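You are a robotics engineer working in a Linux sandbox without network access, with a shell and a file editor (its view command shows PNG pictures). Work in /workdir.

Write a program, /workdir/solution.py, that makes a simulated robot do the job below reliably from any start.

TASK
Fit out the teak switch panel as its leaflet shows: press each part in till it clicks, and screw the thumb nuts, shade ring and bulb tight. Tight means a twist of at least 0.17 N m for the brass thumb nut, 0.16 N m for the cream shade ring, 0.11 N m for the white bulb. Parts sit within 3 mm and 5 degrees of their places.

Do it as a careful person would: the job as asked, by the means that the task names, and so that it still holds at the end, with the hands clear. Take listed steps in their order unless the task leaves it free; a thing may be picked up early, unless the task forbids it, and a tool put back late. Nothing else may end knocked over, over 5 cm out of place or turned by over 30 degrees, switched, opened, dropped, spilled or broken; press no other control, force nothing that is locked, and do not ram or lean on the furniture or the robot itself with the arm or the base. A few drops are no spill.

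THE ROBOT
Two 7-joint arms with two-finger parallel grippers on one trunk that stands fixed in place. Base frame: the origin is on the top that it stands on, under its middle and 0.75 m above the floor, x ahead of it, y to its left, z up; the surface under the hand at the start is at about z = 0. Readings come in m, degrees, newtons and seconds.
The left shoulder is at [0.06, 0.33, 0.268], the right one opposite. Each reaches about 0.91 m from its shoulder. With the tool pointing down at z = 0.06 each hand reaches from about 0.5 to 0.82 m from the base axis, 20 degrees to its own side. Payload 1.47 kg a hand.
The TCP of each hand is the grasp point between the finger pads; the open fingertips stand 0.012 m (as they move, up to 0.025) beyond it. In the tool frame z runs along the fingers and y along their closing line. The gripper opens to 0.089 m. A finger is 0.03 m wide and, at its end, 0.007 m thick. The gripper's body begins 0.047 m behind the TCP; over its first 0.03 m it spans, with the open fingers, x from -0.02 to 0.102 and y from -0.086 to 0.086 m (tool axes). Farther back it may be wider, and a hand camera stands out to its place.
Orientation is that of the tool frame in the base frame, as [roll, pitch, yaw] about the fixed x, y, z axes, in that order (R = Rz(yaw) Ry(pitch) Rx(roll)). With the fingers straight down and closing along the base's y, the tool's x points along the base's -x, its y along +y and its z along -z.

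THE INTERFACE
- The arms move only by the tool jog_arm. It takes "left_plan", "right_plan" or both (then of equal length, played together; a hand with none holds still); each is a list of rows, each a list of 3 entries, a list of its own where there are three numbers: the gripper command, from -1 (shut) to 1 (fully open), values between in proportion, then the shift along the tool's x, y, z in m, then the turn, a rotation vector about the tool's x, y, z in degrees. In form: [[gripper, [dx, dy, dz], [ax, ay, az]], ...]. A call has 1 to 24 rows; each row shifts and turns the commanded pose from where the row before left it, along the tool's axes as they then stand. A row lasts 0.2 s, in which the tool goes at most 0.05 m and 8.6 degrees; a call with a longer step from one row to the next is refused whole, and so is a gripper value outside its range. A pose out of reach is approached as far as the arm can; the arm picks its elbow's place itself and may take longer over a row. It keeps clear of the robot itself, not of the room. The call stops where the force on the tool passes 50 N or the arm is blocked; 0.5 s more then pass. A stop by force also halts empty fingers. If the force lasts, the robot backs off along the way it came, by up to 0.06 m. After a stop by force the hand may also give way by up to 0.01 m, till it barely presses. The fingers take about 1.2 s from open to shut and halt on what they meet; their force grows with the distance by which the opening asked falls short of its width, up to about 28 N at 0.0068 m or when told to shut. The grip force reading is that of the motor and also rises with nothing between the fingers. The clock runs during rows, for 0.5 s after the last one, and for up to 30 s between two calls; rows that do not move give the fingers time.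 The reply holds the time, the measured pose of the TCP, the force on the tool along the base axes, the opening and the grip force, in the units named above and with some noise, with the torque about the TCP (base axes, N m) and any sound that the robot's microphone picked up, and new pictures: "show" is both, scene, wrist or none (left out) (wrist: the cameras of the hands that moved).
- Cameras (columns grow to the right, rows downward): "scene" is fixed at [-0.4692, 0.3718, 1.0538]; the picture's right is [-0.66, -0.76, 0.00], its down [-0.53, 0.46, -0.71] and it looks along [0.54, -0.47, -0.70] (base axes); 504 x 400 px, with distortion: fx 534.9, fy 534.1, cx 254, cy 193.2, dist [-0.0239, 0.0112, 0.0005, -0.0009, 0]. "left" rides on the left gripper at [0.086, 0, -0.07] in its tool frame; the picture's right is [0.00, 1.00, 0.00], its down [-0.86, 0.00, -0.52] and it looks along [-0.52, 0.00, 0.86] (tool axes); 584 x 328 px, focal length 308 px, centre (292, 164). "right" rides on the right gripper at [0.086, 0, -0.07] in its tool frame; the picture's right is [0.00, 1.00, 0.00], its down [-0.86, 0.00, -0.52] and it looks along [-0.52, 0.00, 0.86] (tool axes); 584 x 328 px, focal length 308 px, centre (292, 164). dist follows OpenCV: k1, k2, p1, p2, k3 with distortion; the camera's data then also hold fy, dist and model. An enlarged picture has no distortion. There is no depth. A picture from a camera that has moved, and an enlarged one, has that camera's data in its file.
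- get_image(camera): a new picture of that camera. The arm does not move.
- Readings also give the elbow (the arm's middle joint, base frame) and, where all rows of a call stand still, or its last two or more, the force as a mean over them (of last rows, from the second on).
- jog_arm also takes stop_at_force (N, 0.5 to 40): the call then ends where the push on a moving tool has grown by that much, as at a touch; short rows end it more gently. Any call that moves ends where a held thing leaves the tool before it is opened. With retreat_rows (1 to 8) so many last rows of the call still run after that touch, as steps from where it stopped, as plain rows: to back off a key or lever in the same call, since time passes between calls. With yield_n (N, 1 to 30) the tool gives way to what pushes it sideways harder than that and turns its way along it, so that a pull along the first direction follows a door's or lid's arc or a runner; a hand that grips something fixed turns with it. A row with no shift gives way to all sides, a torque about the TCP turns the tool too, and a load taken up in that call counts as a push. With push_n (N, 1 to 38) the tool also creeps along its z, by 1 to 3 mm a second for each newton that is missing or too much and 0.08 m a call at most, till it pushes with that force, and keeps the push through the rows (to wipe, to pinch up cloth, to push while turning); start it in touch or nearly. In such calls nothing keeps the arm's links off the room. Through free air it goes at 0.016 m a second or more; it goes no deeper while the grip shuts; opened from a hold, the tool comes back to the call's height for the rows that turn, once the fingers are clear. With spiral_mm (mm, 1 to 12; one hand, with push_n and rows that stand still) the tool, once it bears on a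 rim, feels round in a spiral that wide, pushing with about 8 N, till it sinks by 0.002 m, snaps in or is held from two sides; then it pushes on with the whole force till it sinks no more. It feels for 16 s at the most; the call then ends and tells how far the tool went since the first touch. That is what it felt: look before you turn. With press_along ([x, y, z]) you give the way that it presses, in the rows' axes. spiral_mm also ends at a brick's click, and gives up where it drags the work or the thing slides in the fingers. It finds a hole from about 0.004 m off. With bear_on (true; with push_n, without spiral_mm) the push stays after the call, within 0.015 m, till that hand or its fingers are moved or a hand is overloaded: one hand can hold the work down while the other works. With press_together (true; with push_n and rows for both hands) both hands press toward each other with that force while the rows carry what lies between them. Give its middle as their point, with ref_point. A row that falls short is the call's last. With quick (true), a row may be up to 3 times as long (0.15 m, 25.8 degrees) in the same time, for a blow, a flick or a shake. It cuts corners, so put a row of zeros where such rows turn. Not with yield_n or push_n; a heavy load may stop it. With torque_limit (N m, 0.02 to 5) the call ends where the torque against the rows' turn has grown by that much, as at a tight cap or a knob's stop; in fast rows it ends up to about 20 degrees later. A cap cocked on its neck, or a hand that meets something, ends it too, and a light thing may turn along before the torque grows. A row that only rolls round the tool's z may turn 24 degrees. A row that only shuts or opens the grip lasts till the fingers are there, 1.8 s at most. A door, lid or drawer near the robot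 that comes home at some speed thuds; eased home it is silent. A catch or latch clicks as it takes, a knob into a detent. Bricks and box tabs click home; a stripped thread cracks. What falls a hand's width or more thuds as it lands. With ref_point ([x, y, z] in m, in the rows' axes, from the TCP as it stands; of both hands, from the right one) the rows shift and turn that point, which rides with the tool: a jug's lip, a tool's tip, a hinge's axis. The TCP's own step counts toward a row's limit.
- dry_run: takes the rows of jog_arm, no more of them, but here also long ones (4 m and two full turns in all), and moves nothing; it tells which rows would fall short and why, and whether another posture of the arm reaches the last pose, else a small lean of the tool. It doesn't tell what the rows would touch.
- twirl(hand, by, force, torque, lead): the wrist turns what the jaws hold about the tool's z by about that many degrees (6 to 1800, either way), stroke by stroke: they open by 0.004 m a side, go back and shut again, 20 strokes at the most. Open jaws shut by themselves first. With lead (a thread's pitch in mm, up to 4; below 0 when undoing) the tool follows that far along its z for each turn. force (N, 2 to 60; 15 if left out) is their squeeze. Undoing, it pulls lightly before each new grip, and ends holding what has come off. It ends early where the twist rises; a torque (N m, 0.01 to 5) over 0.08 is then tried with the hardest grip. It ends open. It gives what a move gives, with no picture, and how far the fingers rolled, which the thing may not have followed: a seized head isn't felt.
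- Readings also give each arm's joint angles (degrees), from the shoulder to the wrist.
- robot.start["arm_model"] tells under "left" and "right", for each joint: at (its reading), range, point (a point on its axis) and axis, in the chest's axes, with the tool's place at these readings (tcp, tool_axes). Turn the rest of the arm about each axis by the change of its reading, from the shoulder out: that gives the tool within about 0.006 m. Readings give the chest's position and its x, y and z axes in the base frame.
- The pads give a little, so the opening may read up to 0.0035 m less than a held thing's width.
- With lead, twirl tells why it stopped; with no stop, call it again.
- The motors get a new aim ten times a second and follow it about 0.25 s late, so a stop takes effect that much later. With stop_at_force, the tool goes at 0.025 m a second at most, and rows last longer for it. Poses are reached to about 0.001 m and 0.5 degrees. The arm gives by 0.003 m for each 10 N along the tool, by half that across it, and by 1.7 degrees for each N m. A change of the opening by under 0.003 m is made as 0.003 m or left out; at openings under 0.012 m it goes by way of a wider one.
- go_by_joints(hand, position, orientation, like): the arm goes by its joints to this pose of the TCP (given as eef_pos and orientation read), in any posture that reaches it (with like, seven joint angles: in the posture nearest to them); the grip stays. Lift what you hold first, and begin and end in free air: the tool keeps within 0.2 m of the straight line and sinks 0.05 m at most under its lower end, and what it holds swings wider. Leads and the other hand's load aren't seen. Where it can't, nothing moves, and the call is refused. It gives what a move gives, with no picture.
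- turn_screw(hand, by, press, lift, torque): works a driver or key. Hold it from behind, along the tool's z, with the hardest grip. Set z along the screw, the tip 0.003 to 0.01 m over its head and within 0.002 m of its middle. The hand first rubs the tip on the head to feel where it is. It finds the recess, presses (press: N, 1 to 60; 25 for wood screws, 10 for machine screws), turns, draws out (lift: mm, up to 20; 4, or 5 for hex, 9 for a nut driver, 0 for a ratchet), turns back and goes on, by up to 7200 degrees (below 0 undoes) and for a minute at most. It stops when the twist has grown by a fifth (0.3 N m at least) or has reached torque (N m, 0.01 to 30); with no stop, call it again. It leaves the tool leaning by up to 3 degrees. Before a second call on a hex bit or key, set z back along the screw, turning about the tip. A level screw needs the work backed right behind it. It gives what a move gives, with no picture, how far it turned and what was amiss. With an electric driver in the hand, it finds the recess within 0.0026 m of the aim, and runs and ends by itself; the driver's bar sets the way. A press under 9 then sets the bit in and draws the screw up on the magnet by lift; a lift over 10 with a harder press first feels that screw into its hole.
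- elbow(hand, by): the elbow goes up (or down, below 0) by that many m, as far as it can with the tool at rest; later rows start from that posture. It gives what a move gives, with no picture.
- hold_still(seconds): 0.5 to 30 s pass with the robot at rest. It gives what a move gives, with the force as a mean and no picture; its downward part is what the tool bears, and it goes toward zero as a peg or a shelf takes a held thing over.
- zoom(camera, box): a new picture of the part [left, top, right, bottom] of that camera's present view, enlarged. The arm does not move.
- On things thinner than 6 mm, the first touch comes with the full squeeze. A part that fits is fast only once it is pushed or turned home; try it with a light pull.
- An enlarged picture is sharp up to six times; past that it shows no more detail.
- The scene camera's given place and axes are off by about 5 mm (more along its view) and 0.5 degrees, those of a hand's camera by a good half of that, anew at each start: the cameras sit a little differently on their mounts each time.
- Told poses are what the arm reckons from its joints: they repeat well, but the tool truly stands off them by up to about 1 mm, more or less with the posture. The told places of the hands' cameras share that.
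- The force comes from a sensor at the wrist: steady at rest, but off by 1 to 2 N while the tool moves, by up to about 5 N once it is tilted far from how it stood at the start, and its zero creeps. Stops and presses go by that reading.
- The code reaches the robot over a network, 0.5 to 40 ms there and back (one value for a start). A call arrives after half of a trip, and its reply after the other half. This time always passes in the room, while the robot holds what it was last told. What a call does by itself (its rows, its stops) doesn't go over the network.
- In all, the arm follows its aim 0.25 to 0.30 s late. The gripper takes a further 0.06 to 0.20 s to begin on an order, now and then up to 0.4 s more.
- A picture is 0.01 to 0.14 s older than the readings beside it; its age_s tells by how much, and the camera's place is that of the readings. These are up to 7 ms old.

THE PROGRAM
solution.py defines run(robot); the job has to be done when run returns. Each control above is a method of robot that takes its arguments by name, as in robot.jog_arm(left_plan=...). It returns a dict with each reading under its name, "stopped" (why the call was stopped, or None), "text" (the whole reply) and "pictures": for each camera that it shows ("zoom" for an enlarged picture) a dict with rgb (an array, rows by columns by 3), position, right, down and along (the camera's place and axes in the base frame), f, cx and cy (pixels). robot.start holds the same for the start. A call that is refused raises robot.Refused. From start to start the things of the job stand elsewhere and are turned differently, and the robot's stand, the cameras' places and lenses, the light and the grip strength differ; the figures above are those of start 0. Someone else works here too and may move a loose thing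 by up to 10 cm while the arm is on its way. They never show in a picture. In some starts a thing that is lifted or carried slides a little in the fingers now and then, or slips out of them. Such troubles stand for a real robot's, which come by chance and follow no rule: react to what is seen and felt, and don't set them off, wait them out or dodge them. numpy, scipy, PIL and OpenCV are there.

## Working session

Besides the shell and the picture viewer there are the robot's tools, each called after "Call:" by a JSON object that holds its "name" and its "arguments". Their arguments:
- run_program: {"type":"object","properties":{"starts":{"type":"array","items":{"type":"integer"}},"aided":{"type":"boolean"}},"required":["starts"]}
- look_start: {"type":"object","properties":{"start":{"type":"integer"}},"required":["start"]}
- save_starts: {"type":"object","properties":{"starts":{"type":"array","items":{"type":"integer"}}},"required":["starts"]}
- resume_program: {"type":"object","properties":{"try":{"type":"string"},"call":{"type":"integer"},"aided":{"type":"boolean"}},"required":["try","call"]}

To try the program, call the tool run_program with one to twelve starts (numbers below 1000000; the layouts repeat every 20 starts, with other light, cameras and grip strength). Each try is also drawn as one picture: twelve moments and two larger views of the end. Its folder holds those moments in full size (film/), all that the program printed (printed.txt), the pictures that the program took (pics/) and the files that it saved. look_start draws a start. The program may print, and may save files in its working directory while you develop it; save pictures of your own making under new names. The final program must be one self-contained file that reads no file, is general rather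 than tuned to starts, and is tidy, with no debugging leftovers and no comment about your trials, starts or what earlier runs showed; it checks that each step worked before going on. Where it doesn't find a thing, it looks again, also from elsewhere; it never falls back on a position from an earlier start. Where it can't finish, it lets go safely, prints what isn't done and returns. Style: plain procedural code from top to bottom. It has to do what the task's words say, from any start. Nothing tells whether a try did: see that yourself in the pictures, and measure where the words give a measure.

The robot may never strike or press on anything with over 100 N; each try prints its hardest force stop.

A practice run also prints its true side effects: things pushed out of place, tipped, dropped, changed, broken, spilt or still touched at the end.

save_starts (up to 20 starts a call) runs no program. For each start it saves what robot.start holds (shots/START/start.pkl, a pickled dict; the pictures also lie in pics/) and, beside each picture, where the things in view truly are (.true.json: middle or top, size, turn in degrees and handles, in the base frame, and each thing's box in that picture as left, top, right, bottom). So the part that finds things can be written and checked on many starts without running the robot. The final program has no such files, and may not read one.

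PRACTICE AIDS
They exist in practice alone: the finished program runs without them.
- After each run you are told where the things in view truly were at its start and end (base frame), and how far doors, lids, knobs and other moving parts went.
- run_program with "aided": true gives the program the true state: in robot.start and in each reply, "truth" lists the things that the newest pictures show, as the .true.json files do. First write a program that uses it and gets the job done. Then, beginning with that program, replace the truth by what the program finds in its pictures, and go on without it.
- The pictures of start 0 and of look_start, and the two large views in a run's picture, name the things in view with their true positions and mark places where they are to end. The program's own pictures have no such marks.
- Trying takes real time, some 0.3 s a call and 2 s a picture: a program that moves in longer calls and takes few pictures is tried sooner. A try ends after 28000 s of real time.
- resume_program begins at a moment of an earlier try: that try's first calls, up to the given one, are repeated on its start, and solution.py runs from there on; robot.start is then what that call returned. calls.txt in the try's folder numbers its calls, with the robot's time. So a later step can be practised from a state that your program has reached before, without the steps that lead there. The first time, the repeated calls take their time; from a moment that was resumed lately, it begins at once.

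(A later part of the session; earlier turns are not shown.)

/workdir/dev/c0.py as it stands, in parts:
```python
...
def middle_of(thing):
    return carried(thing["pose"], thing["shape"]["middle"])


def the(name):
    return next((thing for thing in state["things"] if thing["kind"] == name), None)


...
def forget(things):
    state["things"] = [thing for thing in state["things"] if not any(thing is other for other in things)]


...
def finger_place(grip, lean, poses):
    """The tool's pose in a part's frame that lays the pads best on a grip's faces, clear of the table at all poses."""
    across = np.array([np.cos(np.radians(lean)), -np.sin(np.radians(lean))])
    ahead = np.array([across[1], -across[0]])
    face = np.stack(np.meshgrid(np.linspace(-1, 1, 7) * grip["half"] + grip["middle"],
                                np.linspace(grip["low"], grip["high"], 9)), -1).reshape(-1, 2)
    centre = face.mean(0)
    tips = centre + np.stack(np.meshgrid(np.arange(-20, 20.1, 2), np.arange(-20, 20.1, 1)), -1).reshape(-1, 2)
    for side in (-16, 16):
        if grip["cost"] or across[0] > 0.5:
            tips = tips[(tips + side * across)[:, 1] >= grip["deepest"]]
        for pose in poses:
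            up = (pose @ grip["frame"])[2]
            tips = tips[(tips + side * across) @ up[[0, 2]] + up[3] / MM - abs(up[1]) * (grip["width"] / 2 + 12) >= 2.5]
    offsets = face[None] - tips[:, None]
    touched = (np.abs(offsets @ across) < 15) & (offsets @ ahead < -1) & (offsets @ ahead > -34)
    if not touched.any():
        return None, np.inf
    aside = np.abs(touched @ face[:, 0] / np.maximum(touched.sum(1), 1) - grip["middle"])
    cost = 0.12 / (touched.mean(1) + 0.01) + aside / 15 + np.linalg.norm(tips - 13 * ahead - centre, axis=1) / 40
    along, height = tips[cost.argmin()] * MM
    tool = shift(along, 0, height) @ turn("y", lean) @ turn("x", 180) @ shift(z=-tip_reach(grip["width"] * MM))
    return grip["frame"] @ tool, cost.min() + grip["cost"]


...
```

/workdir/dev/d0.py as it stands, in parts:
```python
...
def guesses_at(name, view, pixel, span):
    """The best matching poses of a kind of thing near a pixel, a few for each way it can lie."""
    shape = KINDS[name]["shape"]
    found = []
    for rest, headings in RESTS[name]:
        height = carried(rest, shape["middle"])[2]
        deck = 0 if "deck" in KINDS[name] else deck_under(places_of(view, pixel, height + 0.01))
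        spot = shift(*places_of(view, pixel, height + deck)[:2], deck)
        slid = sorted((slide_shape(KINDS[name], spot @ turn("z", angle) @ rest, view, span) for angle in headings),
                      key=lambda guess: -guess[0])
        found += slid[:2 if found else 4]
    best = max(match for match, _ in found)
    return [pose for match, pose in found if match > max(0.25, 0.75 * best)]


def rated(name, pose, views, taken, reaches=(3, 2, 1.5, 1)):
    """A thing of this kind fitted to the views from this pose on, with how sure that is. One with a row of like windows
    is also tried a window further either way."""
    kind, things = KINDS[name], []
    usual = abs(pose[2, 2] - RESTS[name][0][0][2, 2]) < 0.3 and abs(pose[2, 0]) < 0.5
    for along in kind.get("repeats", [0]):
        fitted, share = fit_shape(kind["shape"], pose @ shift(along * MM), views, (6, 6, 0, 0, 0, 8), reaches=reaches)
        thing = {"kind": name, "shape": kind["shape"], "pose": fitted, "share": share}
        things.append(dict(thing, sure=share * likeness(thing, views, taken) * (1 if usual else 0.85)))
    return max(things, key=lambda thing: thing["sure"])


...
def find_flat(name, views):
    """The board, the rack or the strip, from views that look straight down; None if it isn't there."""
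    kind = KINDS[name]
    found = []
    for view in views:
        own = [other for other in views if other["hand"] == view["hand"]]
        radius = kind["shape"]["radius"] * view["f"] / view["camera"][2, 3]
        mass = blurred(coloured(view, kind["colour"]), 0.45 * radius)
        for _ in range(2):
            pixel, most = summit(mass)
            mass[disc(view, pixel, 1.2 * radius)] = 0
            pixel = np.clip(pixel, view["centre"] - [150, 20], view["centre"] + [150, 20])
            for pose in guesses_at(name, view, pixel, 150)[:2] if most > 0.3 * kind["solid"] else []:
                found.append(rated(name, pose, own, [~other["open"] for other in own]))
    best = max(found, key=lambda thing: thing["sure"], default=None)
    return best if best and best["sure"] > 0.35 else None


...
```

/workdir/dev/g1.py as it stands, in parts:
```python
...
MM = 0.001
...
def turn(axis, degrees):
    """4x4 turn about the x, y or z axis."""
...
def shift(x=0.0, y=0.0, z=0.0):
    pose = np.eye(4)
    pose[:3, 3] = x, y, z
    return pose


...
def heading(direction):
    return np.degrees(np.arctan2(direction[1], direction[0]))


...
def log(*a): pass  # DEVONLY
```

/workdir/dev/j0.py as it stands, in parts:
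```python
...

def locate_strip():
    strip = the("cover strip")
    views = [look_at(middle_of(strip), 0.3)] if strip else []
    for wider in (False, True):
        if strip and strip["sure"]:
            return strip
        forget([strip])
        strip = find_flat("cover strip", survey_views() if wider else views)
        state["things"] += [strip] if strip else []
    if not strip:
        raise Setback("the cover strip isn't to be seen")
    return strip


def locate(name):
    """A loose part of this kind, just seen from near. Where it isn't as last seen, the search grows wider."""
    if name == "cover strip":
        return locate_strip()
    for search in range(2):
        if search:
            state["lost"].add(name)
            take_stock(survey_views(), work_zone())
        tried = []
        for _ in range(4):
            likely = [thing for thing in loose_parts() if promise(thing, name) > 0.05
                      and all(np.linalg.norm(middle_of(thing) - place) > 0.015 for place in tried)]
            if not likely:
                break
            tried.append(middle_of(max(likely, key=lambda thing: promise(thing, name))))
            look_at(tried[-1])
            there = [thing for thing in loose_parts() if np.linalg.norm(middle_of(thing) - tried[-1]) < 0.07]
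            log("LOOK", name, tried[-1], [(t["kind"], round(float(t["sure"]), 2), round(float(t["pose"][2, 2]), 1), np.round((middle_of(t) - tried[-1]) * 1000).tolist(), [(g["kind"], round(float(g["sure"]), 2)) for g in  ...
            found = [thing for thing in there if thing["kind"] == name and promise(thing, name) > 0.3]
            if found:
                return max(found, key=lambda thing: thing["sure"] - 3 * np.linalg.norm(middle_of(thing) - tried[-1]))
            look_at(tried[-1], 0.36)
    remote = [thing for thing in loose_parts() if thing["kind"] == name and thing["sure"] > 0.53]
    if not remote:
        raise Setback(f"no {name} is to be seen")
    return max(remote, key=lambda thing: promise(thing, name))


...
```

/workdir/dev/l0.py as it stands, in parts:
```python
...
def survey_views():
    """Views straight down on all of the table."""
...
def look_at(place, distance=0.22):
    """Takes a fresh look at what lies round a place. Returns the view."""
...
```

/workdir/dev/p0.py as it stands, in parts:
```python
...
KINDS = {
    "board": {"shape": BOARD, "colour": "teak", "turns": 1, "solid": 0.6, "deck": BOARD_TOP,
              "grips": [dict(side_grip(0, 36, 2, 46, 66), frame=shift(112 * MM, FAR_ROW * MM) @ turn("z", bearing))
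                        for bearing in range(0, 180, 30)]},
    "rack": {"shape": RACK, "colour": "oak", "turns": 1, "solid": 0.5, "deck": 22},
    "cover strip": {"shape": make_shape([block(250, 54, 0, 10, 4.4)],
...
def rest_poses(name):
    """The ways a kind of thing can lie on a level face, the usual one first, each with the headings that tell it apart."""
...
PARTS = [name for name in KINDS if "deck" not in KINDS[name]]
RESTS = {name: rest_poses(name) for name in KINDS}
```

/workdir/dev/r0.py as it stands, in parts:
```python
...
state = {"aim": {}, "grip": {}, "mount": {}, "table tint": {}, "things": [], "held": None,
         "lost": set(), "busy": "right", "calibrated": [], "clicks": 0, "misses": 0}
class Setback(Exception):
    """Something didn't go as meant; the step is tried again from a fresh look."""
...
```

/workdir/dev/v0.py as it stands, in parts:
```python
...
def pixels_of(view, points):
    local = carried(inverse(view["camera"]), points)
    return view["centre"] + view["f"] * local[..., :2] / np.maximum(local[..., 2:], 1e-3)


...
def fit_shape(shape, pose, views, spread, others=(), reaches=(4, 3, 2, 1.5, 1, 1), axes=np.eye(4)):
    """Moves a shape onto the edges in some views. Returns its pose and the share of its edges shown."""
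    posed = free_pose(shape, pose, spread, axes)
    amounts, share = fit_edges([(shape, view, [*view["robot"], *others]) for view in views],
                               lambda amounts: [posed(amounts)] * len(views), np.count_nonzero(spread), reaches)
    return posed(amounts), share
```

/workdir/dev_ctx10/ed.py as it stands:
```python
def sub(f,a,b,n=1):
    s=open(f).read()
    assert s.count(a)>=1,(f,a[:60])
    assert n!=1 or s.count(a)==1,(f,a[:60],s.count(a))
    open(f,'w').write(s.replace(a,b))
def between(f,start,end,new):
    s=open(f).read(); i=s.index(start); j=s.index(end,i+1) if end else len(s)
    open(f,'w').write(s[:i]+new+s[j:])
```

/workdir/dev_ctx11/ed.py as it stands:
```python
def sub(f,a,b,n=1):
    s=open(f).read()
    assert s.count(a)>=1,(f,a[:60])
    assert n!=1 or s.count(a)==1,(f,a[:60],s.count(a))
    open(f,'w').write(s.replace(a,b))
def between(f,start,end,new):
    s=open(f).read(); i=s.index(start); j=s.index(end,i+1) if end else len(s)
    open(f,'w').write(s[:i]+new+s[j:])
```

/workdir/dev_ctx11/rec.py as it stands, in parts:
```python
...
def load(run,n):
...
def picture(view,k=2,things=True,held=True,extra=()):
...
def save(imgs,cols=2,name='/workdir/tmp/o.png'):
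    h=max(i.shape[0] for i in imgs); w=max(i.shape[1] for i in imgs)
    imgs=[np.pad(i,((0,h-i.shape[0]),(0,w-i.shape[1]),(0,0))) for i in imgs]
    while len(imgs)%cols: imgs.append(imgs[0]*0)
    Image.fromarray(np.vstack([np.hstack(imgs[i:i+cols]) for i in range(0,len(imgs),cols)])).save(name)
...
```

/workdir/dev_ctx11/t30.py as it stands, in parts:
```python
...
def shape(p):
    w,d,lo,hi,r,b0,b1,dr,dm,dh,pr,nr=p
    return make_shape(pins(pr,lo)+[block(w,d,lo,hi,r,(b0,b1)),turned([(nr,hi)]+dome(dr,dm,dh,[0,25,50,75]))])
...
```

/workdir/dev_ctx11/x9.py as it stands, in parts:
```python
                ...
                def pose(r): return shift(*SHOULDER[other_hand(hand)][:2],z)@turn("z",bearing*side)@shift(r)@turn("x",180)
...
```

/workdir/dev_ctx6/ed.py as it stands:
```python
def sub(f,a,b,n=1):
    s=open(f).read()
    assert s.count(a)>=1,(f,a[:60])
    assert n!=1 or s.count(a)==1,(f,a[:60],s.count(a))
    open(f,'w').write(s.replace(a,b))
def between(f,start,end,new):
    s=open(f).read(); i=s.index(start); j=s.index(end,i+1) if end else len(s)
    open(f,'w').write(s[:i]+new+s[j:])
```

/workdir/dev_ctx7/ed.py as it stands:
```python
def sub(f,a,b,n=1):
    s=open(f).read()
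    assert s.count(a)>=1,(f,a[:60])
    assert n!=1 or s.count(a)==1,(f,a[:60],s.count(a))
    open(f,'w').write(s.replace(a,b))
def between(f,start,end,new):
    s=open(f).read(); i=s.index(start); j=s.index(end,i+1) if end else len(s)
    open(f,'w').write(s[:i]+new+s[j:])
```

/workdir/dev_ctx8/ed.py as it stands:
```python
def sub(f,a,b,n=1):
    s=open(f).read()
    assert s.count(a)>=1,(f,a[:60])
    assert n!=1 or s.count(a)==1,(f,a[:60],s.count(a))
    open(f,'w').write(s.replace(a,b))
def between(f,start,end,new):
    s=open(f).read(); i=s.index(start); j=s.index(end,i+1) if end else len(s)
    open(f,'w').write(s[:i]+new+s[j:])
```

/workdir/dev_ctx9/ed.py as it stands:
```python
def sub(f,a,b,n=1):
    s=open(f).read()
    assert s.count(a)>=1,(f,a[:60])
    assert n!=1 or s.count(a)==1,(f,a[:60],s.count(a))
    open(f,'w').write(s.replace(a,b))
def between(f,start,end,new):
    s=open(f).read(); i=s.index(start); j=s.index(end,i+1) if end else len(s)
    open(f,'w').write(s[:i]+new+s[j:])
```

View /workdir/tmp/o.png

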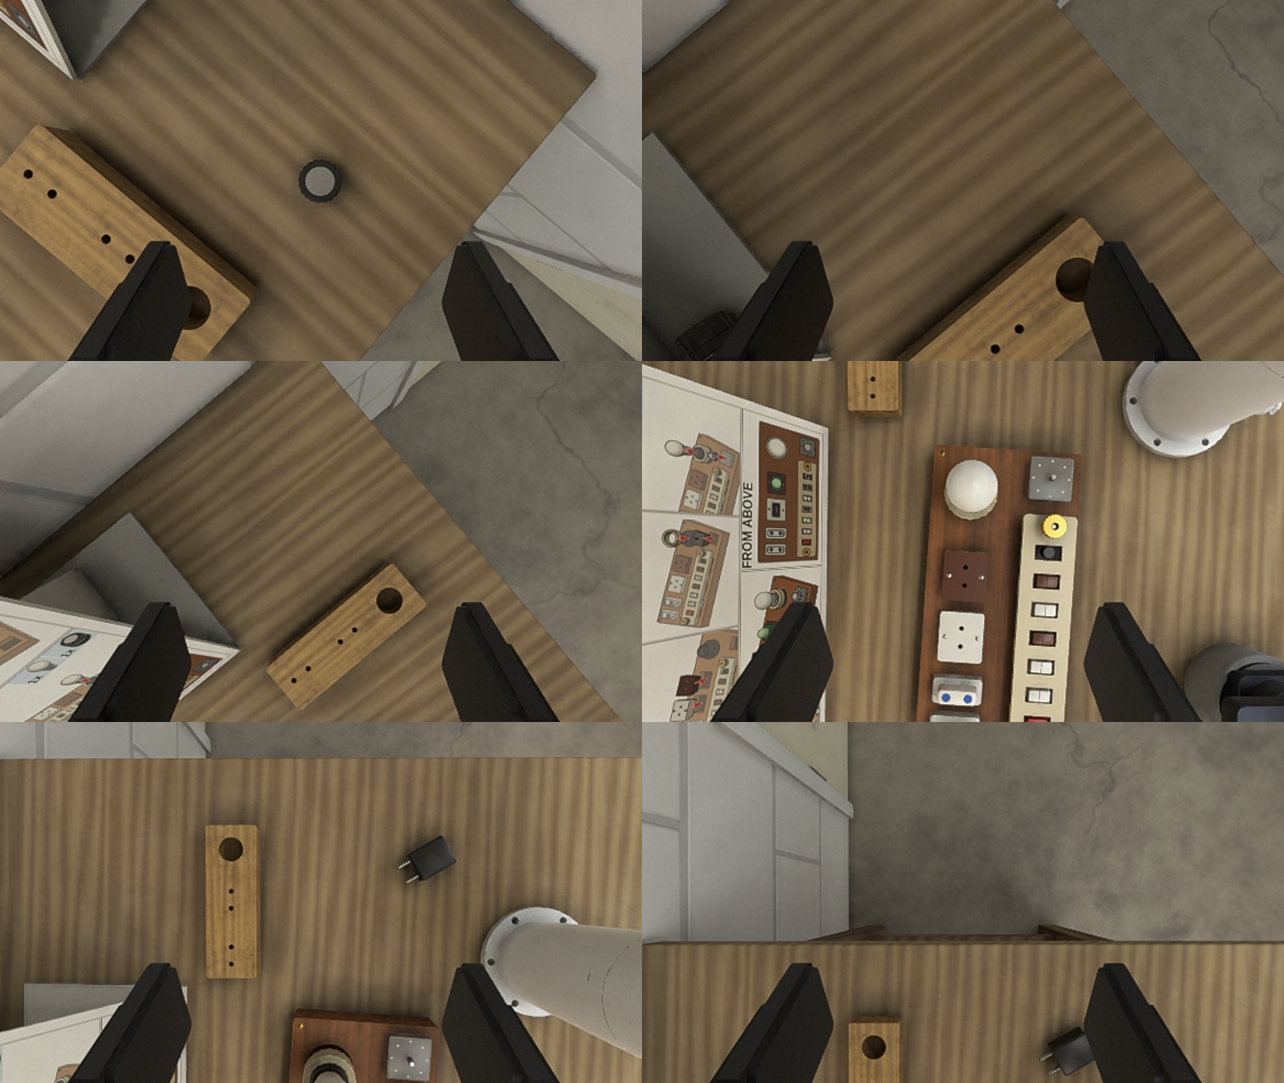

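```bash
cd /workdir; python3 - <<'E'
import glob,re,os
tot=0
for d in sorted(glob.glob('runs/03[6-9]*')+glob.glob('runs/04*')):
    if not os.path.exists(d+'/log.txt'): continue
    L=open(d+'/log.txt').read().split('\n'); part=None; out=[]
    p=open(d+'/printed.txt').read()
    if '=====' not in '\n'.join(L): continue
    tot+=1
    for i,l in enumerate(L):
        m=re.match(r"(PLAN|AWAY) (.*?) (left|right) ",l)
        if m: part=m.group(2)
        if 'held thing left the tool' in l:
            w=l.split()
            n=0
            for k in L[i:]:
                if k.startswith('====='): break
                n+=k.startswith('SETBACK')
            out.append(f"{part} {w[1]} z{float(w[5]):.0f} n{n}")
    if out: print(d[5:], 'OK ' if 'All parts' in p else 'FAIL', '; '.join(out))
print(tot)
E
```

```text
036_start15 OK  white module jog z90 n0
041_start104 OK  cover strip jog z75 n1; night light jog z46 n1; night light jog z45 n0
041_start118 OK  night light jog z43 n1
042_start101 OK  brown module jog z150 n2; white module go_ z152 n1
042_start107 OK  white module go_ z159 n2
042_start108 OK  brown module jog z150 n1; white socket go_ z153 n1; regulator jog z93 n1
043_start134 OK  regulator jog z98 n2
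043_start135 OK  regulator jog z93 n1
044_start141 OK  brown socket jog z150 n2; brown socket jog z86 n1
044_start148 OK  white socket go_ z153 n1
044_start151 OK  red module jog z150 n1; white module go_ z342 n1; cover strip jog z149 n1; cover strip go_ z149 n1
044_start156 OK  fuse carrier jog z107 n2
045_start164 OK  white socket go_ z160 n1; shade ring jog z76 n1; regulator go_ z151 n7
045_start168 FAIL knob go_ z162 n14
045_start169 FAIL cover strip jog z74 n14; cover strip jog z124 n13
045_start170 OK  white module go_ z178 n1
61
```

```bash
cd /workdir/dev; ls -t *.py | head -30 | tr '\n' ' '; echo; for f in $(ls -t x*.py e*.py 2>/dev/null | grep -v "x5\|ed.py" | head -3); do echo "## $f"; head -c 1800 $f; done; head -3 ../runs/045_start169/calls.txt; grep -n "47[0-9]\.\|48[0-2]\." ../runs/045_start169/calls.txt | cut -c1-110 | head -24
```

```text
final.py c0.py g1.py j0.py l0.py d0.py v0.py r0.py p0.py t36.py t35.py rec.py t34.py t33.py t32.py t31.py k1.py t30.py t29.py t28.py t27.py t26.py t24.py xe.py t25.py t23.py xr.py mkres.py t22.py t21.py 
## xe.py
_run=run
def run(robot):
    y=next(t for t in robot.start['truth'] if t['name']=='teak board')['centre'][1]
    if min(abs(y-v) for v in (-0.019,-0.449,-0.239))<0.0015:
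        KINDS['cover strip']['grips']=[g for g in KINDS['cover strip']['grips'] if abs(g['middle'])==100]; log('FORCED end grip')
    _run(robot)
## xr.py

import base64,zlib
def run(robot):
    sh,ex=pickle.loads(zlib.decompress(base64.b64decode(b'eJztnQmAFMW5x2dgVUCiqMjjadT11vhUVBRQsAU0ahbwiEHigeyyi4Muy2bZxSMYiAmismqQIR5BI2okRoLHww0SdRAJKiogcgSUQ7lUPFCfGhTlzdHVR/VV1V1VX8/w/RJ3Z2uqq77v//2n+pieYVzZlOfPS+S5KX1M824jRjbVNaZzD8tqa4Y1pps71TWNqL/hhKuGjmyoOWFEU23j8MqGhsob0s3tr2qoGTqyblRjQ9PQxvTkdPNu+Z7p5j3qqgtdJqcrEuPTfZNV6Qnpi9PHVCQryirKbkmn9mjerbrxhvqa3EathnVP33Zr4fnWzcme6QEDBvxsZ5b8j4pEY7rqtr7jHm297Mvfj7pE6/TG1dMuu3xrZvKzG5746L71mQHjf3TAsb9o0ab/MLV+x87PtLOOHDd9yOpu2hOpp88++t4rtfYD7hx/wZajM09tOPD197sOzHQ58M47Pslu1+nz424fdPlW7a1FN1XecdrTmYQv27R0Nozm3RqGX51qTKd2T7XN5ZXa057Vftk4v+l/3ze9vrtBu+unj/TfMHJr5r7dFn865br1meEtU+/MHN2iHTp+378uz8a5+dC9V956fZNWfmj7mdUjRmjlXZ+++KiN216cccenV163T49MXcWDnzyZ3e6J5VfMKavfqr3Zp/cRX33KFmdTc1nj8EINU62dwbbO/tEhK3tXU/ZURzfR28+akD7roeqENnf9wF65gVOd3Uc7Otv3sZvvOeu8E789c9xpFb30IGpHjmpMX5lu3r0xNbzu6lHZh8fkbXXt8LrqrFmqRlY25H6PSlVmnTCguax+5KgaX3EH9Xq51TUHTNUWPrFz7492fKaRtDvNObf6188t1d4stGcu1fuR5ycOPPPd7b9a4iHeNr3fuJ5sJsjG25CNs6x591FDK2srG7ImzuvZ3V/Pvm3arPnpawcO+0BL35Lt1Vw2qik3TJ/UOX3btH774E0HHGc+U1Pp7zJ74EGI75cvcM5ep2XlaKzMljPV3Rlvm4rWhXjnzvry+2XXf7hWe+Pd7b+55vl3jULQ7b/uOPPc9278vZb9o3Fy541G+6P1vdqtfGSJtjr3Z+MWz3ESpx51UpsZYzSvdnp80k6PT4+TN3+P4qhIaqB/LWY2pCZ9MmadNuvFr4654q7Vxgx0O9Hqu8c/X9q/aqPRTrS6tMesV0e/uMVznI57Dcr22OzZTo9P2unx6XGKqRbNZQ2VQ6/NvjgG+Ee8/bx/HXjWPhdkrrpw1l47d5oLW/P1J7674OTVmt6e+Y/ejzz/Qau2vTtMey9gYUsxLWypswpr0WH9Rl/wC+3DwlqU+lmhcfxPhjzzhyv1BYrkdm3dyKrg3OovnfT0N9mcZm2sePimva42ctu2bdLsD2qWkvYM6Ueef7jr+N4NbZd6qE5yq+bK7ZwvutV1P/B9e273Jrrsc9gNK2257VmX29OX1xb290Eptv9n1enjsqEvuviB8sF/usUI+cCVdw/bf/bbpD1D+pHnf/6Pf75xfv+1AeVrfJ4nxQ+OnDfnEFIpkuJ3a3pWTOxvK19qbGBaHZbW/0+7iR9mhp+49arUwlnajp3d/j72vzdkmrWqI0+6f6X20b0nnjv2rfcz7180699Td39e2/fRM/+x4NEPtf03tPl43e1vaeeNO+NHzz09V9tjfMP1t/3vZ1qv/5mf/vz8RzPtfrVu+Pirmw##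 x9.py
def run(robot):
    state.update(robot=robot, reading=robot.start)
    for hand in HANDS:
        state["aim"][hand], state["grip"][hand] = tool_pose(hand), 1.0
    for hand,side in (("left",1),("right",-1)):
        use(hand)
        travel(hand, lookout(hand,-50*side)["tool"], lowest=0.3)
        set_fingers(hand,0); hold(hand,4); log(joint_angles(other_hand(hand)))
        for z in (0.02,0.07,0.13,0.2,0.27,0.35):
            row=[]
            for bearing in range(-45,91,15):
                def pose(r): return shift(*SHOULDER[other_hand(hand)][:2],z)@turn("z",bearing*side)@shift(r)@turn("x",180)
                lo,hi=0.07,0.23
                for k in range(5):
                    r=(lo+hi)/2; t=rehearse(hand,[pose(r)])
                    if "no clear posture" in t: lo=r
                    else: hi=r
                row.append(round(hi*1000))
            log("R",hand,z,row)
1 4.4 s go_by_joints
2 4.4 s dry_run
3 5.3 s jog_arm
460:460 470.0 s jog_arm
461:461 471.3 s jog_arm
462:462 471.3 s dry_run
463:463 472.5 s jog_arm
464:464 472.5 s dry_run
465:465 473.6 s jog_arm
466:466 477.5 s go_by_joints
467:467 477.5 s dry_run
468:468 478.5 s jog_arm
469:469 479.3 s jog_arm
470:470 479.3 s zoom
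471:471 481.0 s jog_arm
472:472 481.1 s dry_run
473:473 482.0 s jog_arm
```

```bash
cd /workdir; awk '/===== \(.regulator/{f=1} /===== \(.bulb/{f=0} f' runs/045_start164/log.txt | grep -E "^(SETBACK|PLAN|HOVER|LOOK|SHOT|DRAG|AWAY|HELD)" | cut -c1-170 | head -70
```

```text
SHOT 86
LOOK regulator [ 0.337 -0.259  0.021] [('regulator', 0.77, 1.0, [0.0, -1.0, 0.0], [])]
PLAN regulator right seat True c2.1 w46 o62 s0/0 a0 [ 0.337 -0.261  0.021] [ 0.217 -0.152  0.015]
SHOT 87
HOVER regulator sure 0.64 share 0.69 [ 0.654 -0.891  0.   ] 0.5
SETBACK regulator the arm was stopped on its way
SHOT 88
LOOK regulator [ 0.229 -0.157  0.021] [('regulator', 0.45, 1.0, [-13.0, 4.0, 33.0], [])]
PLAN regulator left seat True c2.7 w46 o62 s0/0 a0 [ 0.217 -0.153  0.054] [ 0.217 -0.152  0.015]
SHOT 89
HOVER regulator sure 0.61 share 0.64 [-0.177  0.286  0.   ] 8.0
SETBACK regulator the fingers didn't get the regulator
SHOT 90
LOOK regulator [ 0.216 -0.153  0.054] [('regulator', 0.6, 1.0, [-0.0, -2.0, 0.0], [])]
PLAN regulator left seat True c2.3 w46 o62 s0/0 a0 [ 0.216 -0.155  0.054] [ 0.217 -0.152  0.015]
SHOT 91
HOVER regulator sure 0.29 share 0.36 [0.801 1.12  0.   ] 4.0
SETBACK regulator the fingers didn't get the regulator
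SHOT 92
LOOK regulator [ 0.217 -0.154  0.054] [('regulator', 0.6, 1.0, [-1.0, -1.0, 0.0], [])]
DRAG regulator left [-0.069 -0.04   0.   ] 0 False
SHOT 93
LOOK regulator [ 0.146 -0.195  0.054] []
SHOT 94
SHOT 95
LOOK regulator [ 0.214 -0.155  0.054] [('regulator', 0.52, 1.0, [1.0, -1.0, 0.0], [])]
PLAN regulator left seat True c2.2 w46 o62 s0/0 a0 [ 0.215 -0.156  0.054] [ 0.217 -0.152  0.015]
SHOT 96
HOVER regulator sure 0.40 share 0.57 [0.219 0.867 0.   ] 2.3
SETBACK regulator the fingers didn't get the regulator
SHOT 97
LOOK regulator [ 0.216 -0.155  0.054] [('regulator', 0.52, 1.0, [-0.0, -2.0, 0.0], [])]
PLAN regulator left seat True c2.2 w46 o62 s0/0 a0 [ 0.215 -0.157  0.054] [ 0.217 -0.152  0.015]
SHOT 98
HOVER regulator sure 0.24 share 0.33 [-0.604 -0.088  0.   ] 2.4
SETBACK regulator the fingers didn't get the regulator
SHOT 99
LOOK regulator [ 0.215 -0.157  0.054] [('regulator', 0.51, 1.0, [0.0, 1.0, 0.0], [])]
DRAG regulator left [-0.069 -0.04   0.   ] 0 False
SHOT 100
LOOK regulator [ 0.146 -0.196  0.054] []
SHOT 101
SHOT 102
LOOK regulator [ 0.215 -0.153  0.054] [('regulator', 0.59, 1.0, [1.0, -2.0, 0.0], [])]
PLAN regulator left seat True c2.3 w46 o57 s0/0 a0 [ 0.216 -0.155  0.054] [ 0.217 -0.152  0.015]
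SHOT 103
HOVER regulator sure 0.29 share 0.48 [0.797 0.436 0.   ] 0.8
SETBACK regulator the fingers didn't get the regulator
SHOT 104
LOOK regulator [ 0.217 -0.155  0.054] [('regulator', 0.62, 1.0, [-1.0, -0.0, 0.0], [])]
PLAN regulator left seat True c2.4 w46 o57 s0/0 a0 [ 0.216 -0.155  0.054] [ 0.217 -0.152  0.015]
SHOT 105
HOVER regulator sure 0.28 share 0.37 [-0.073 -0.319  0.   ] 0.4
SETBACK regulator the fingers didn't get the regulator
SHOT 106
LOOK regulator [ 0.216 -0.155  0.054] [('regulator', 0.64, 1.0, [1.0, 1.0, 0.0], [])]
DRAG regulator left [ 0.087 -0.05   0.   ] 0 False
SHOT 107
LOOK regulator [ 0.304 -0.204  0.054] [('regulator', 0.51, 0.0, [-24.0, -8.0, -31.0], [('white socket', 0.42)])]
PLAN regulator left seat False c3.7 w46 o62 s0/0 a0 [ 0.28  -0.212  0.023] [0.397 0.241 0.023]
SHOT 108
HOVER regulator sure 0.29 share 0.44 [-0.146  0.107  0.   ] 0.4
SHOT 109
HELD regulator [ 2.47 -0.17  3.73] [ 0.  13.6 -0. ] 0.51 100
SHOT 110
LOOK regulator [0.408 0.259 0.023] [('white socket', 0.34, 0.2, [-5.0, -7.0, 2.0], [('regulator', 0.33)])]
SHOT 111
SHOT 112
SHOT 113
SHOT 114
```

```bash
cd /workdir/dev; cat mkres.py; tail -c 900 xr.py; OMP_NUM_THREADS=1 python3 - <<'E'
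from rec import *
out=[]
for n in (88,89,91,92,98,105):
    v=load('045_start164',n); k=v['rgb'].shape[1]/584
    t=[t for t in state['things'] if t['kind']=='regulator']
    u,w=pixels_of(v,np.array([0.216,-0.154,0.04]))
    img=picture(v,3/k,things=False)
    u,w=int(u*3/k),int(w*3/k)
    out.append(np.pad(img,((200,200),(200,200),(0,0)))[w:w+400,u:u+400])
save(out,3)
E
grep -A1 -E "stop_at_force': 5" ../runs/045_start164/log.txt | grep -E "jog l 21[4-8]\.[0-9] -15" | sed -E "s/ T [-0-9. ]+ g / g /; s/ q( -?[0-9]+){7}//" | cut -c1-150
```

```text
import pickle,sys,base64,zlib,glob
run,n=sys.argv[1],int(sys.argv[2])
S,ex=pickle.load(open(f'/workdir/runs/{run}/shots.pkl','rb'))
sh=S[n]; print('clock',sh['clock'],sh['hand'],sh['held'] and 'HELD')
calls=[l.split() for l in open(f'/workdir/runs/{run}/calls.txt') if l.split()[-1]=='jog_arm' and l[0].isdigit()]
print('call',min(calls,key=lambda c:abs(float(c[1])-sh['clock'])))
blob=base64.b64encode(zlib.compress(pickle.dumps(({k:sh[k] for k in('mount','tint','lost','things','hand')},ex))))
open('xr.py','w').write(f'''
import base64,zlib
def run(robot):
    sh,ex=pickle.loads(zlib.decompress(base64.b64decode({blob!r})))
    state.update(robot=robot, reading=robot.start); state.update(ex)
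    state.update(mount=sh['mount'],lost=set(sh['lost']),busy=sh['hand']); state['table tint']=sh['tint']
    for t in sh['things']:
        t['shape']=KINDS[t['kind']]['shape'] if t['kind'] in KINDS else make_shape([t['shape']]); t['guesses']=[t]; t.setdefault('fast',True) if 'seat' in t else 0
    state['things']=sh['things']
    for hand in HANDS: state["aim"][hand], state["grip"][hand] = tool_pose(hand), grip_command(finger_gap(hand))
    try:
        todo=[(name,place) for step in STEPS for name,place in step if not any(t['kind']==name and 'seat' in t and np.allclose(t['seat'][:3,3],np.array(place)*MM) for t in state['things'])]
        for part in todo[:{int(sys.argv[3]) if len(sys.argv)>3 else 99}]:
            log("=====", part, round(state["reading"]["clock"]), round(time.process_time()))
            print(part,fit_part(*part))
    finally: dump()
''')
Q')))
    state.update(robot=robot, reading=robot.start); state.update(ex)
    state.update(mount=sh['mount'],lost=set(sh['lost']),busy=sh['hand']); state['table tint']=sh['tint']
    for t in sh['things']:
        t['shape']=KINDS[t['kind']]['shape'] if t['kind'] in KINDS else make_shape([t['shape']]); t['guesses']=[t]; t.setdefault('fast',True) if 'seat' in t else 0
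    state['things']=sh['things']
    for hand in HANDS: state["aim"][hand], state["grip"][hand] = tool_pose(hand), grip_command(finger_gap(hand))
    try:
        todo=[(name,place) for step in STEPS for name,place in step if not any(t['kind']==name and 'seat' in t and np.allclose(t['seat'][:3,3],np.array(place)*MM) for t in state['things'])]
        for part in todo[:99]:
            log("=====", part, round(state["reading"]["clock"]), round(time.process_time()))
            print(part,fit_part(*part))
    finally: dump()
  t1572 jog l 216.4 -153.4 81.6 | 179.8 0.0 -120.7 F 1.5 1.1 0.1 g 0.062 0.0 {'stop_at_force': 5}  
  t1573 jog l 217.3 -155.0 85.0 | 180.0 -0.2 -120.7 F 2.4 -1.3 4.1 g 0.0341 27.3   
  t1596 jog l 216.9 -153.9 82.0 | 179.9 0.2 55.7 F 1.4 0.8 0.4 g 0.062 0.0 {'stop_at_force': 5}  
  t1598 jog l 217.8 -155.5 84.9 | 179.8 0.4 55.6 F 1.7 -0.6 3.2 g 0.0341 25.8   
  t1655 jog l 216.2 -155.2 82.2 | -180.0 -0.1 -128.1 F 1.5 1.1 -0.1 g 0.0617 0.1 {'stop_at_force': 5}  
  t1657 jog l 217.1 -155.8 83.7 | -179.8 0.0 -127.8 F 4.2 0.4 2.5 g 0.0344 27.5   
  t1677 jog l 214.7 -157.2 82.7 | 179.9 -0.2 54.1 F 1.9 1.0 0.3 g 0.062 0.0 {'stop_at_force': 5}  
  t1678 jog l 215.8 -157.8 84.2 | 179.6 -0.1 54.1 F 3.5 0.3 2.9 g 0.0341 27.7   
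  t1730 jog l 216.4 -154.0 82.1 | 179.9 0.3 -133.7 F 1.5 1.1 0.3 g 0.0567 0.0 {'stop_at_force': 5}  
  t1732 jog l 217.0 -154.4 83.1 | -179.4 0.3 -133.7 F 3.4 0.1 1.9 g 0.0344 27.1   
  t1751 jog l 216.3 -154.7 82.0 | 180.0 -0.1 46.4 F 1.5 1.5 0.5 g 0.0567 0.1 {'stop_at_force': 5}  
  t1753 jog l 216.5 -155.0 82.5 | 179.9 -0.1 46.4 F 2.4 0.4 1.6 g 0.0344 28.5   
```

View /workdir/tmp/o.png

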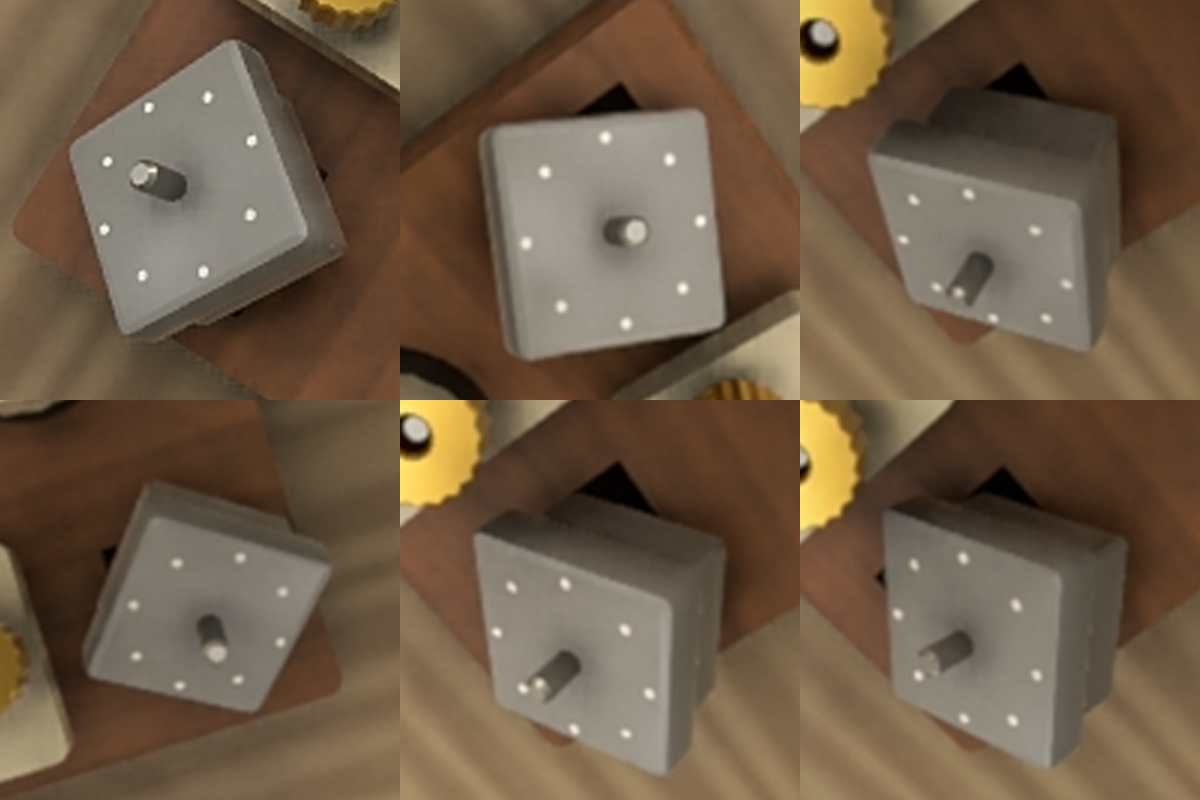

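```bash
cd /workdir/dev; python3 - <<'E'
from ed import *
sub('c0.py','''    touched = (np.abs(offsets @ across) < 15) & (offsets @ ahead < -1) & (offsets @ ahead > -34)
''','''    touched = (np.abs(offsets @ across) < 15) & (offsets @ ahead < -1) & (offsets @ ahead > -34)
    touched &= np.any(touched & (offsets @ ahead < -6), 1)[:, None]
''')
sub('p0.py','''RESTS = {name: rest_poses(name) for name in KINDS}''','''RESTS = {name: rest_poses(name) for name in KINDS}
# After a fall the strip may also lie on the board, or lean on it.
FALLEN = [(shift(z=height * MM) @ turn("y", pitch), np.arange(0, 180, 3)) for height in (18, 33, 46, 60)
          for pitch in (0, -7, 7, -14, 14, -22, 22) if height > 120 * np.sin(np.radians(abs(pitch)))]''')
sub('d0.py','''    """The best matching poses of a kind of thing near a pixel, a few for each way it can lie."""
    shape = KINDS[name]["shape"]
    found = []
    for rest, headings in RESTS[name]:''','''    """Poses of a kind of thing near a pixel, a few for each way it can lie; the best matching come first."""
    shape = KINDS[name]["shape"]
    found = []
    for rest, headings in RESTS[name] + (FALLEN if name == "cover strip" and name in state["lost"] else []):''')
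sub('d0.py','''    best = max(match for match, _ in found)
    return [pose for match, pose in found if match > max(0.25, 0.75 * best)]''','''    found.sort(key=lambda guess: -guess[0])
    return [pose for match, pose in found if match > max(0.25, 0.75 * found[0][0])]''')
sub('d0.py','''    for along in kind.get("repeats", [0]):
        fitted, share = fit_shape(kind["shape"], pose @ shift(along * MM), views, (6, 6, 0, 0, 0, 8), reaches=reaches)
''','''    spread = (6, 6, 6, 5, 5, 8) if name == "cover strip" and pose[2, 3] > MM else (6, 6, 0, 0, 0, 8)
    for along in kind.get("repeats", [0]):
        fitted, share = fit_shape(kind["shape"], pose @ shift(along * MM), views, spread, reaches=reaches)
''')
sub('d0.py','''            for pose in guesses_at(name, view, pixel, 150)[:2] if most > 0.3 * kind["solid"] else []:
                found.append(rated(name, pose, own, [~other["open"] for other in own]))''','''            for pose in guesses_at(name, view, pixel, 150)[:6] if most > 0.3 * kind["solid"] else []:
                found.append(rated(name, pose, own, [~other["open"] for other in own], (5, 4, 3, 3, 2, 1.5, 1, 1)))''')
s=open('j0.py').read()
a=s.index('def locate_strip'); b=s.index('def locate(name)')
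s=s[:a]+'''def locate_strip():
    strip = the("cover strip")
    views = [look_at(middle_of(strip), 0.3)] if strip else []
    if strip and strip["sure"] > 0.6:
        return strip
    forget([strip])
    strip = find_flat("cover strip", views) or find_flat("cover strip", survey_views())
    if not strip:
        raise Setback("the cover strip isn't to be seen")
    state["things"].append(strip)
    look_at(middle_of(strip), 0.3)
    return strip


'''+s[b:]
open('j0.py','w').write(s)
E
OMP_NUM_THREADS=1 python3 - <<'E'
from rec import *
import time
out=[]
for run,n in (('045_start169',47),('044_start143',63),('044_start143',71),('045_start169',44)):
    v=load(run,n); state['lost']={'cover strip'}; t0=time.time()
    t=find_flat('cover strip',[v]); 
    print(run,n,t and (middle_of(t),t['pose'][2,:3],round(heading(t['pose'][:,0]),1),round(t['sure'],2)),round(time.time()-t0,1))
    out.append(picture(v,1.1/(v['rgb'].shape[1]/584),things=False,extra=[(t['shape'],t['pose'],(255,0,255))] if t else []))
save(out)
for run in ('045_start169','044_start143','045_start168','045_start170'):
    vs=[load(run,n) for n in range(7)]; state['lost']=set(); state['things']=[]; t0=time.time()
    print([(k,t and (middle_of(t).round(3).tolist(),round(t['sure'],2))) for k in ('board','rack','cover strip') for t in [find_flat(k,vs)]],round(time.time()-t0,1))
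E
```

```text
045_start169 47 (array([ 0.244, -0.517,  0.052]), array([0.001, 0.002, 1.   ]), 93.8, 0.94) 3.1
044_start143 63 (array([ 0.234, -0.392,  0.058]), array([-0.076, -0.   ,  0.997]), 88.1, 0.94) 3.4
044_start143 71 (array([ 0.235, -0.394,  0.057]), array([-0.064, -0.003,  0.998]), 88.0, 0.94) 3.4
045_start169 44 (array([ 0.43 , -0.482,  0.005]), array([0., 0., 1.]), 90.4, 0.95) 2.9
[('board', ([0.29, -0.548, 0.034], 0.83)), ('rack', ([0.409, -0.854, 0.011], 0.72)), ('cover strip', ([0.43, -0.487, 0.005], 0.87))] 5.4
[('board', ([0.282, -0.448, 0.034], 0.84)), ('rack', ([0.416, -0.749, 0.011], 0.73)), ('cover strip', ([0.425, -0.4, 0.005], 0.89))] 5.6
[('board', ([0.287, -0.096, 0.034], 0.85)), ('rack', ([0.412, -0.399, 0.011], 0.75)), ('cover strip', ([0.425, -0.073, 0.005], 0.89))] 4.0
[('board', ([0.293, -0.257, 0.034], 0.83)), ('rack', ([0.413, -0.549, 0.011], 0.7)), ('cover strip', ([0.427, -0.218, 0.005], 0.85))] 5.3
```

View /workdir/tmp/o.png

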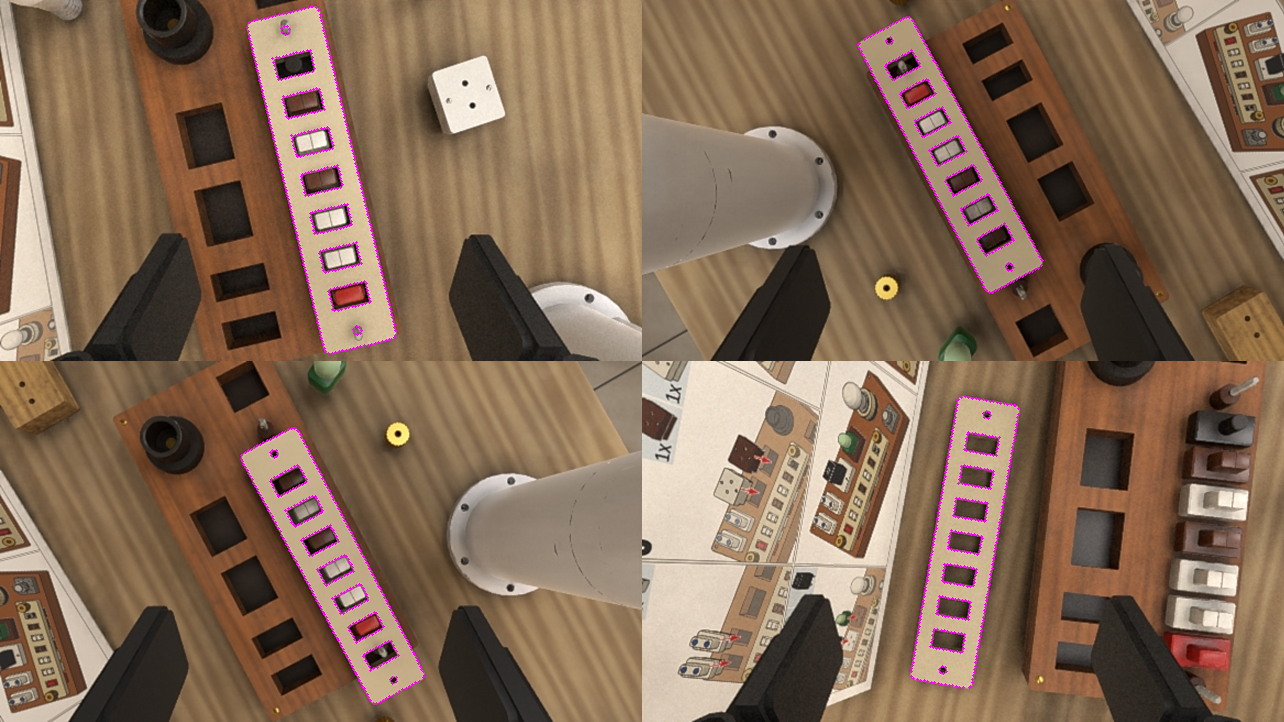

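```bash
cd /workdir/dev; ls; cat mk.sh; cat mkres.py; wc -l g1.py r0.py k1.py p0.py c0.py v0.py d0.py l0.py j0.py x5.py
```

```text
a.py
c0.py
c0_old.py
d0.py
d0_old.py
data.py
e1.py
e10.py
e11.py
e12.py
e13.py
e14.py
e2.py
e3.py
e4.py
e5.py
e6.py
e7.py
e8.py
e9.py
ed.py
final.py
g0.py
g1.py
head.txt
j0.py
k0.py
k1.py
l0.py
m0.py
meas.py
mk.sh
mkres.py
p0.py
pst.py
r0.py
rec.py
sheet.py
sm.py
t1.py
t10.py
t11.py
t12.py
t13.py
t14.py
t15.py
t16.py
t17.py
t18.py
t19.py
t2.py
t20.py
t21.py
t22.py
t23.py
t24.py
t25.py
t26.py
t27.py
t28.py
t29.py
t3.py
t30.py
t31.py
t32.py
t33.py
t34.py
t35.py
t36.py
t4.py
t5.py
t6.py
t7.py
t8.py
t9.py
v0.py
w0.py
w1.py
x0.py
x1.py
x2.py
x3.py
x4.py
x5.py
x6.py
x7.py
x8.py
x9.py
xe.py
xr.py
#!/bin/bash
cd /workdir/dev
cat g1.py r0.py k1.py p0.py c0.py v0.py d0.py l0.py j0.py x5.py $@ | grep -v '^from [a-z][0-9] import' | grep -v DEVONLY > ../solution.py
python3 -m py_compile ../solution.py; python3 -m pyflakes ../solution.py 2>/dev/null | head
import pickle,sys,base64,zlib,glob
run,n=sys.argv[1],int(sys.argv[2])
S,ex=pickle.load(open(f'/workdir/runs/{run}/shots.pkl','rb'))
sh=S[n]; print('clock',sh['clock'],sh['hand'],sh['held'] and 'HELD')
calls=[l.split() for l in open(f'/workdir/runs/{run}/calls.txt') if l.split()[-1]=='jog_arm' and l[0].isdigit()]
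print('call',min(calls,key=lambda c:abs(float(c[1])-sh['clock'])))
blob=base64.b64encode(zlib.compress(pickle.dumps(({k:sh[k] for k in('mount','tint','lost','things','hand')},ex))))
open('xr.py','w').write(f'''
import base64,zlib
def run(robot):
    sh,ex=pickle.loads(zlib.decompress(base64.b64decode({blob!r})))
    state.update(robot=robot, reading=robot.start); state.update(ex)
    state.update(mount=sh['mount'],lost=set(sh['lost']),busy=sh['hand']); state['table tint']=sh['tint']
    for t in sh['things']:
        t['shape']=KINDS[t['kind']]['shape'] if t['kind'] in KINDS else make_shape([t['shape']]); t['guesses']=[t]; t.setdefault('fast',True) if 'seat' in t else 0
    state['things']=sh['things']
    for hand in HANDS: state["aim"][hand], state["grip"][hand] = tool_pose(hand), grip_command(finger_gap(hand))
    try:
        todo=[(name,place) for step in STEPS for name,place in step if not any(t['kind']==name and 'seat' in t and np.allclose(t['seat'][:3,3],np.array(place)*MM) for t in state['things'])]
        for part in todo[:{int(sys.argv[3]) if len(sys.argv)>3 else 99}]:
            log("=====", part, round(state["reading"]["clock"]), round(time.process_time()))
            print(part,fit_part(*part))
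    finally: dump()
''')
   124 g1.py
   140 r0.py
    71 k1.py
   163 p0.py
   569 c0.py
   184 v0.py
   304 d0.py
   233 l0.py
   659 j0.py
    24 x5.py
  2471 total
```

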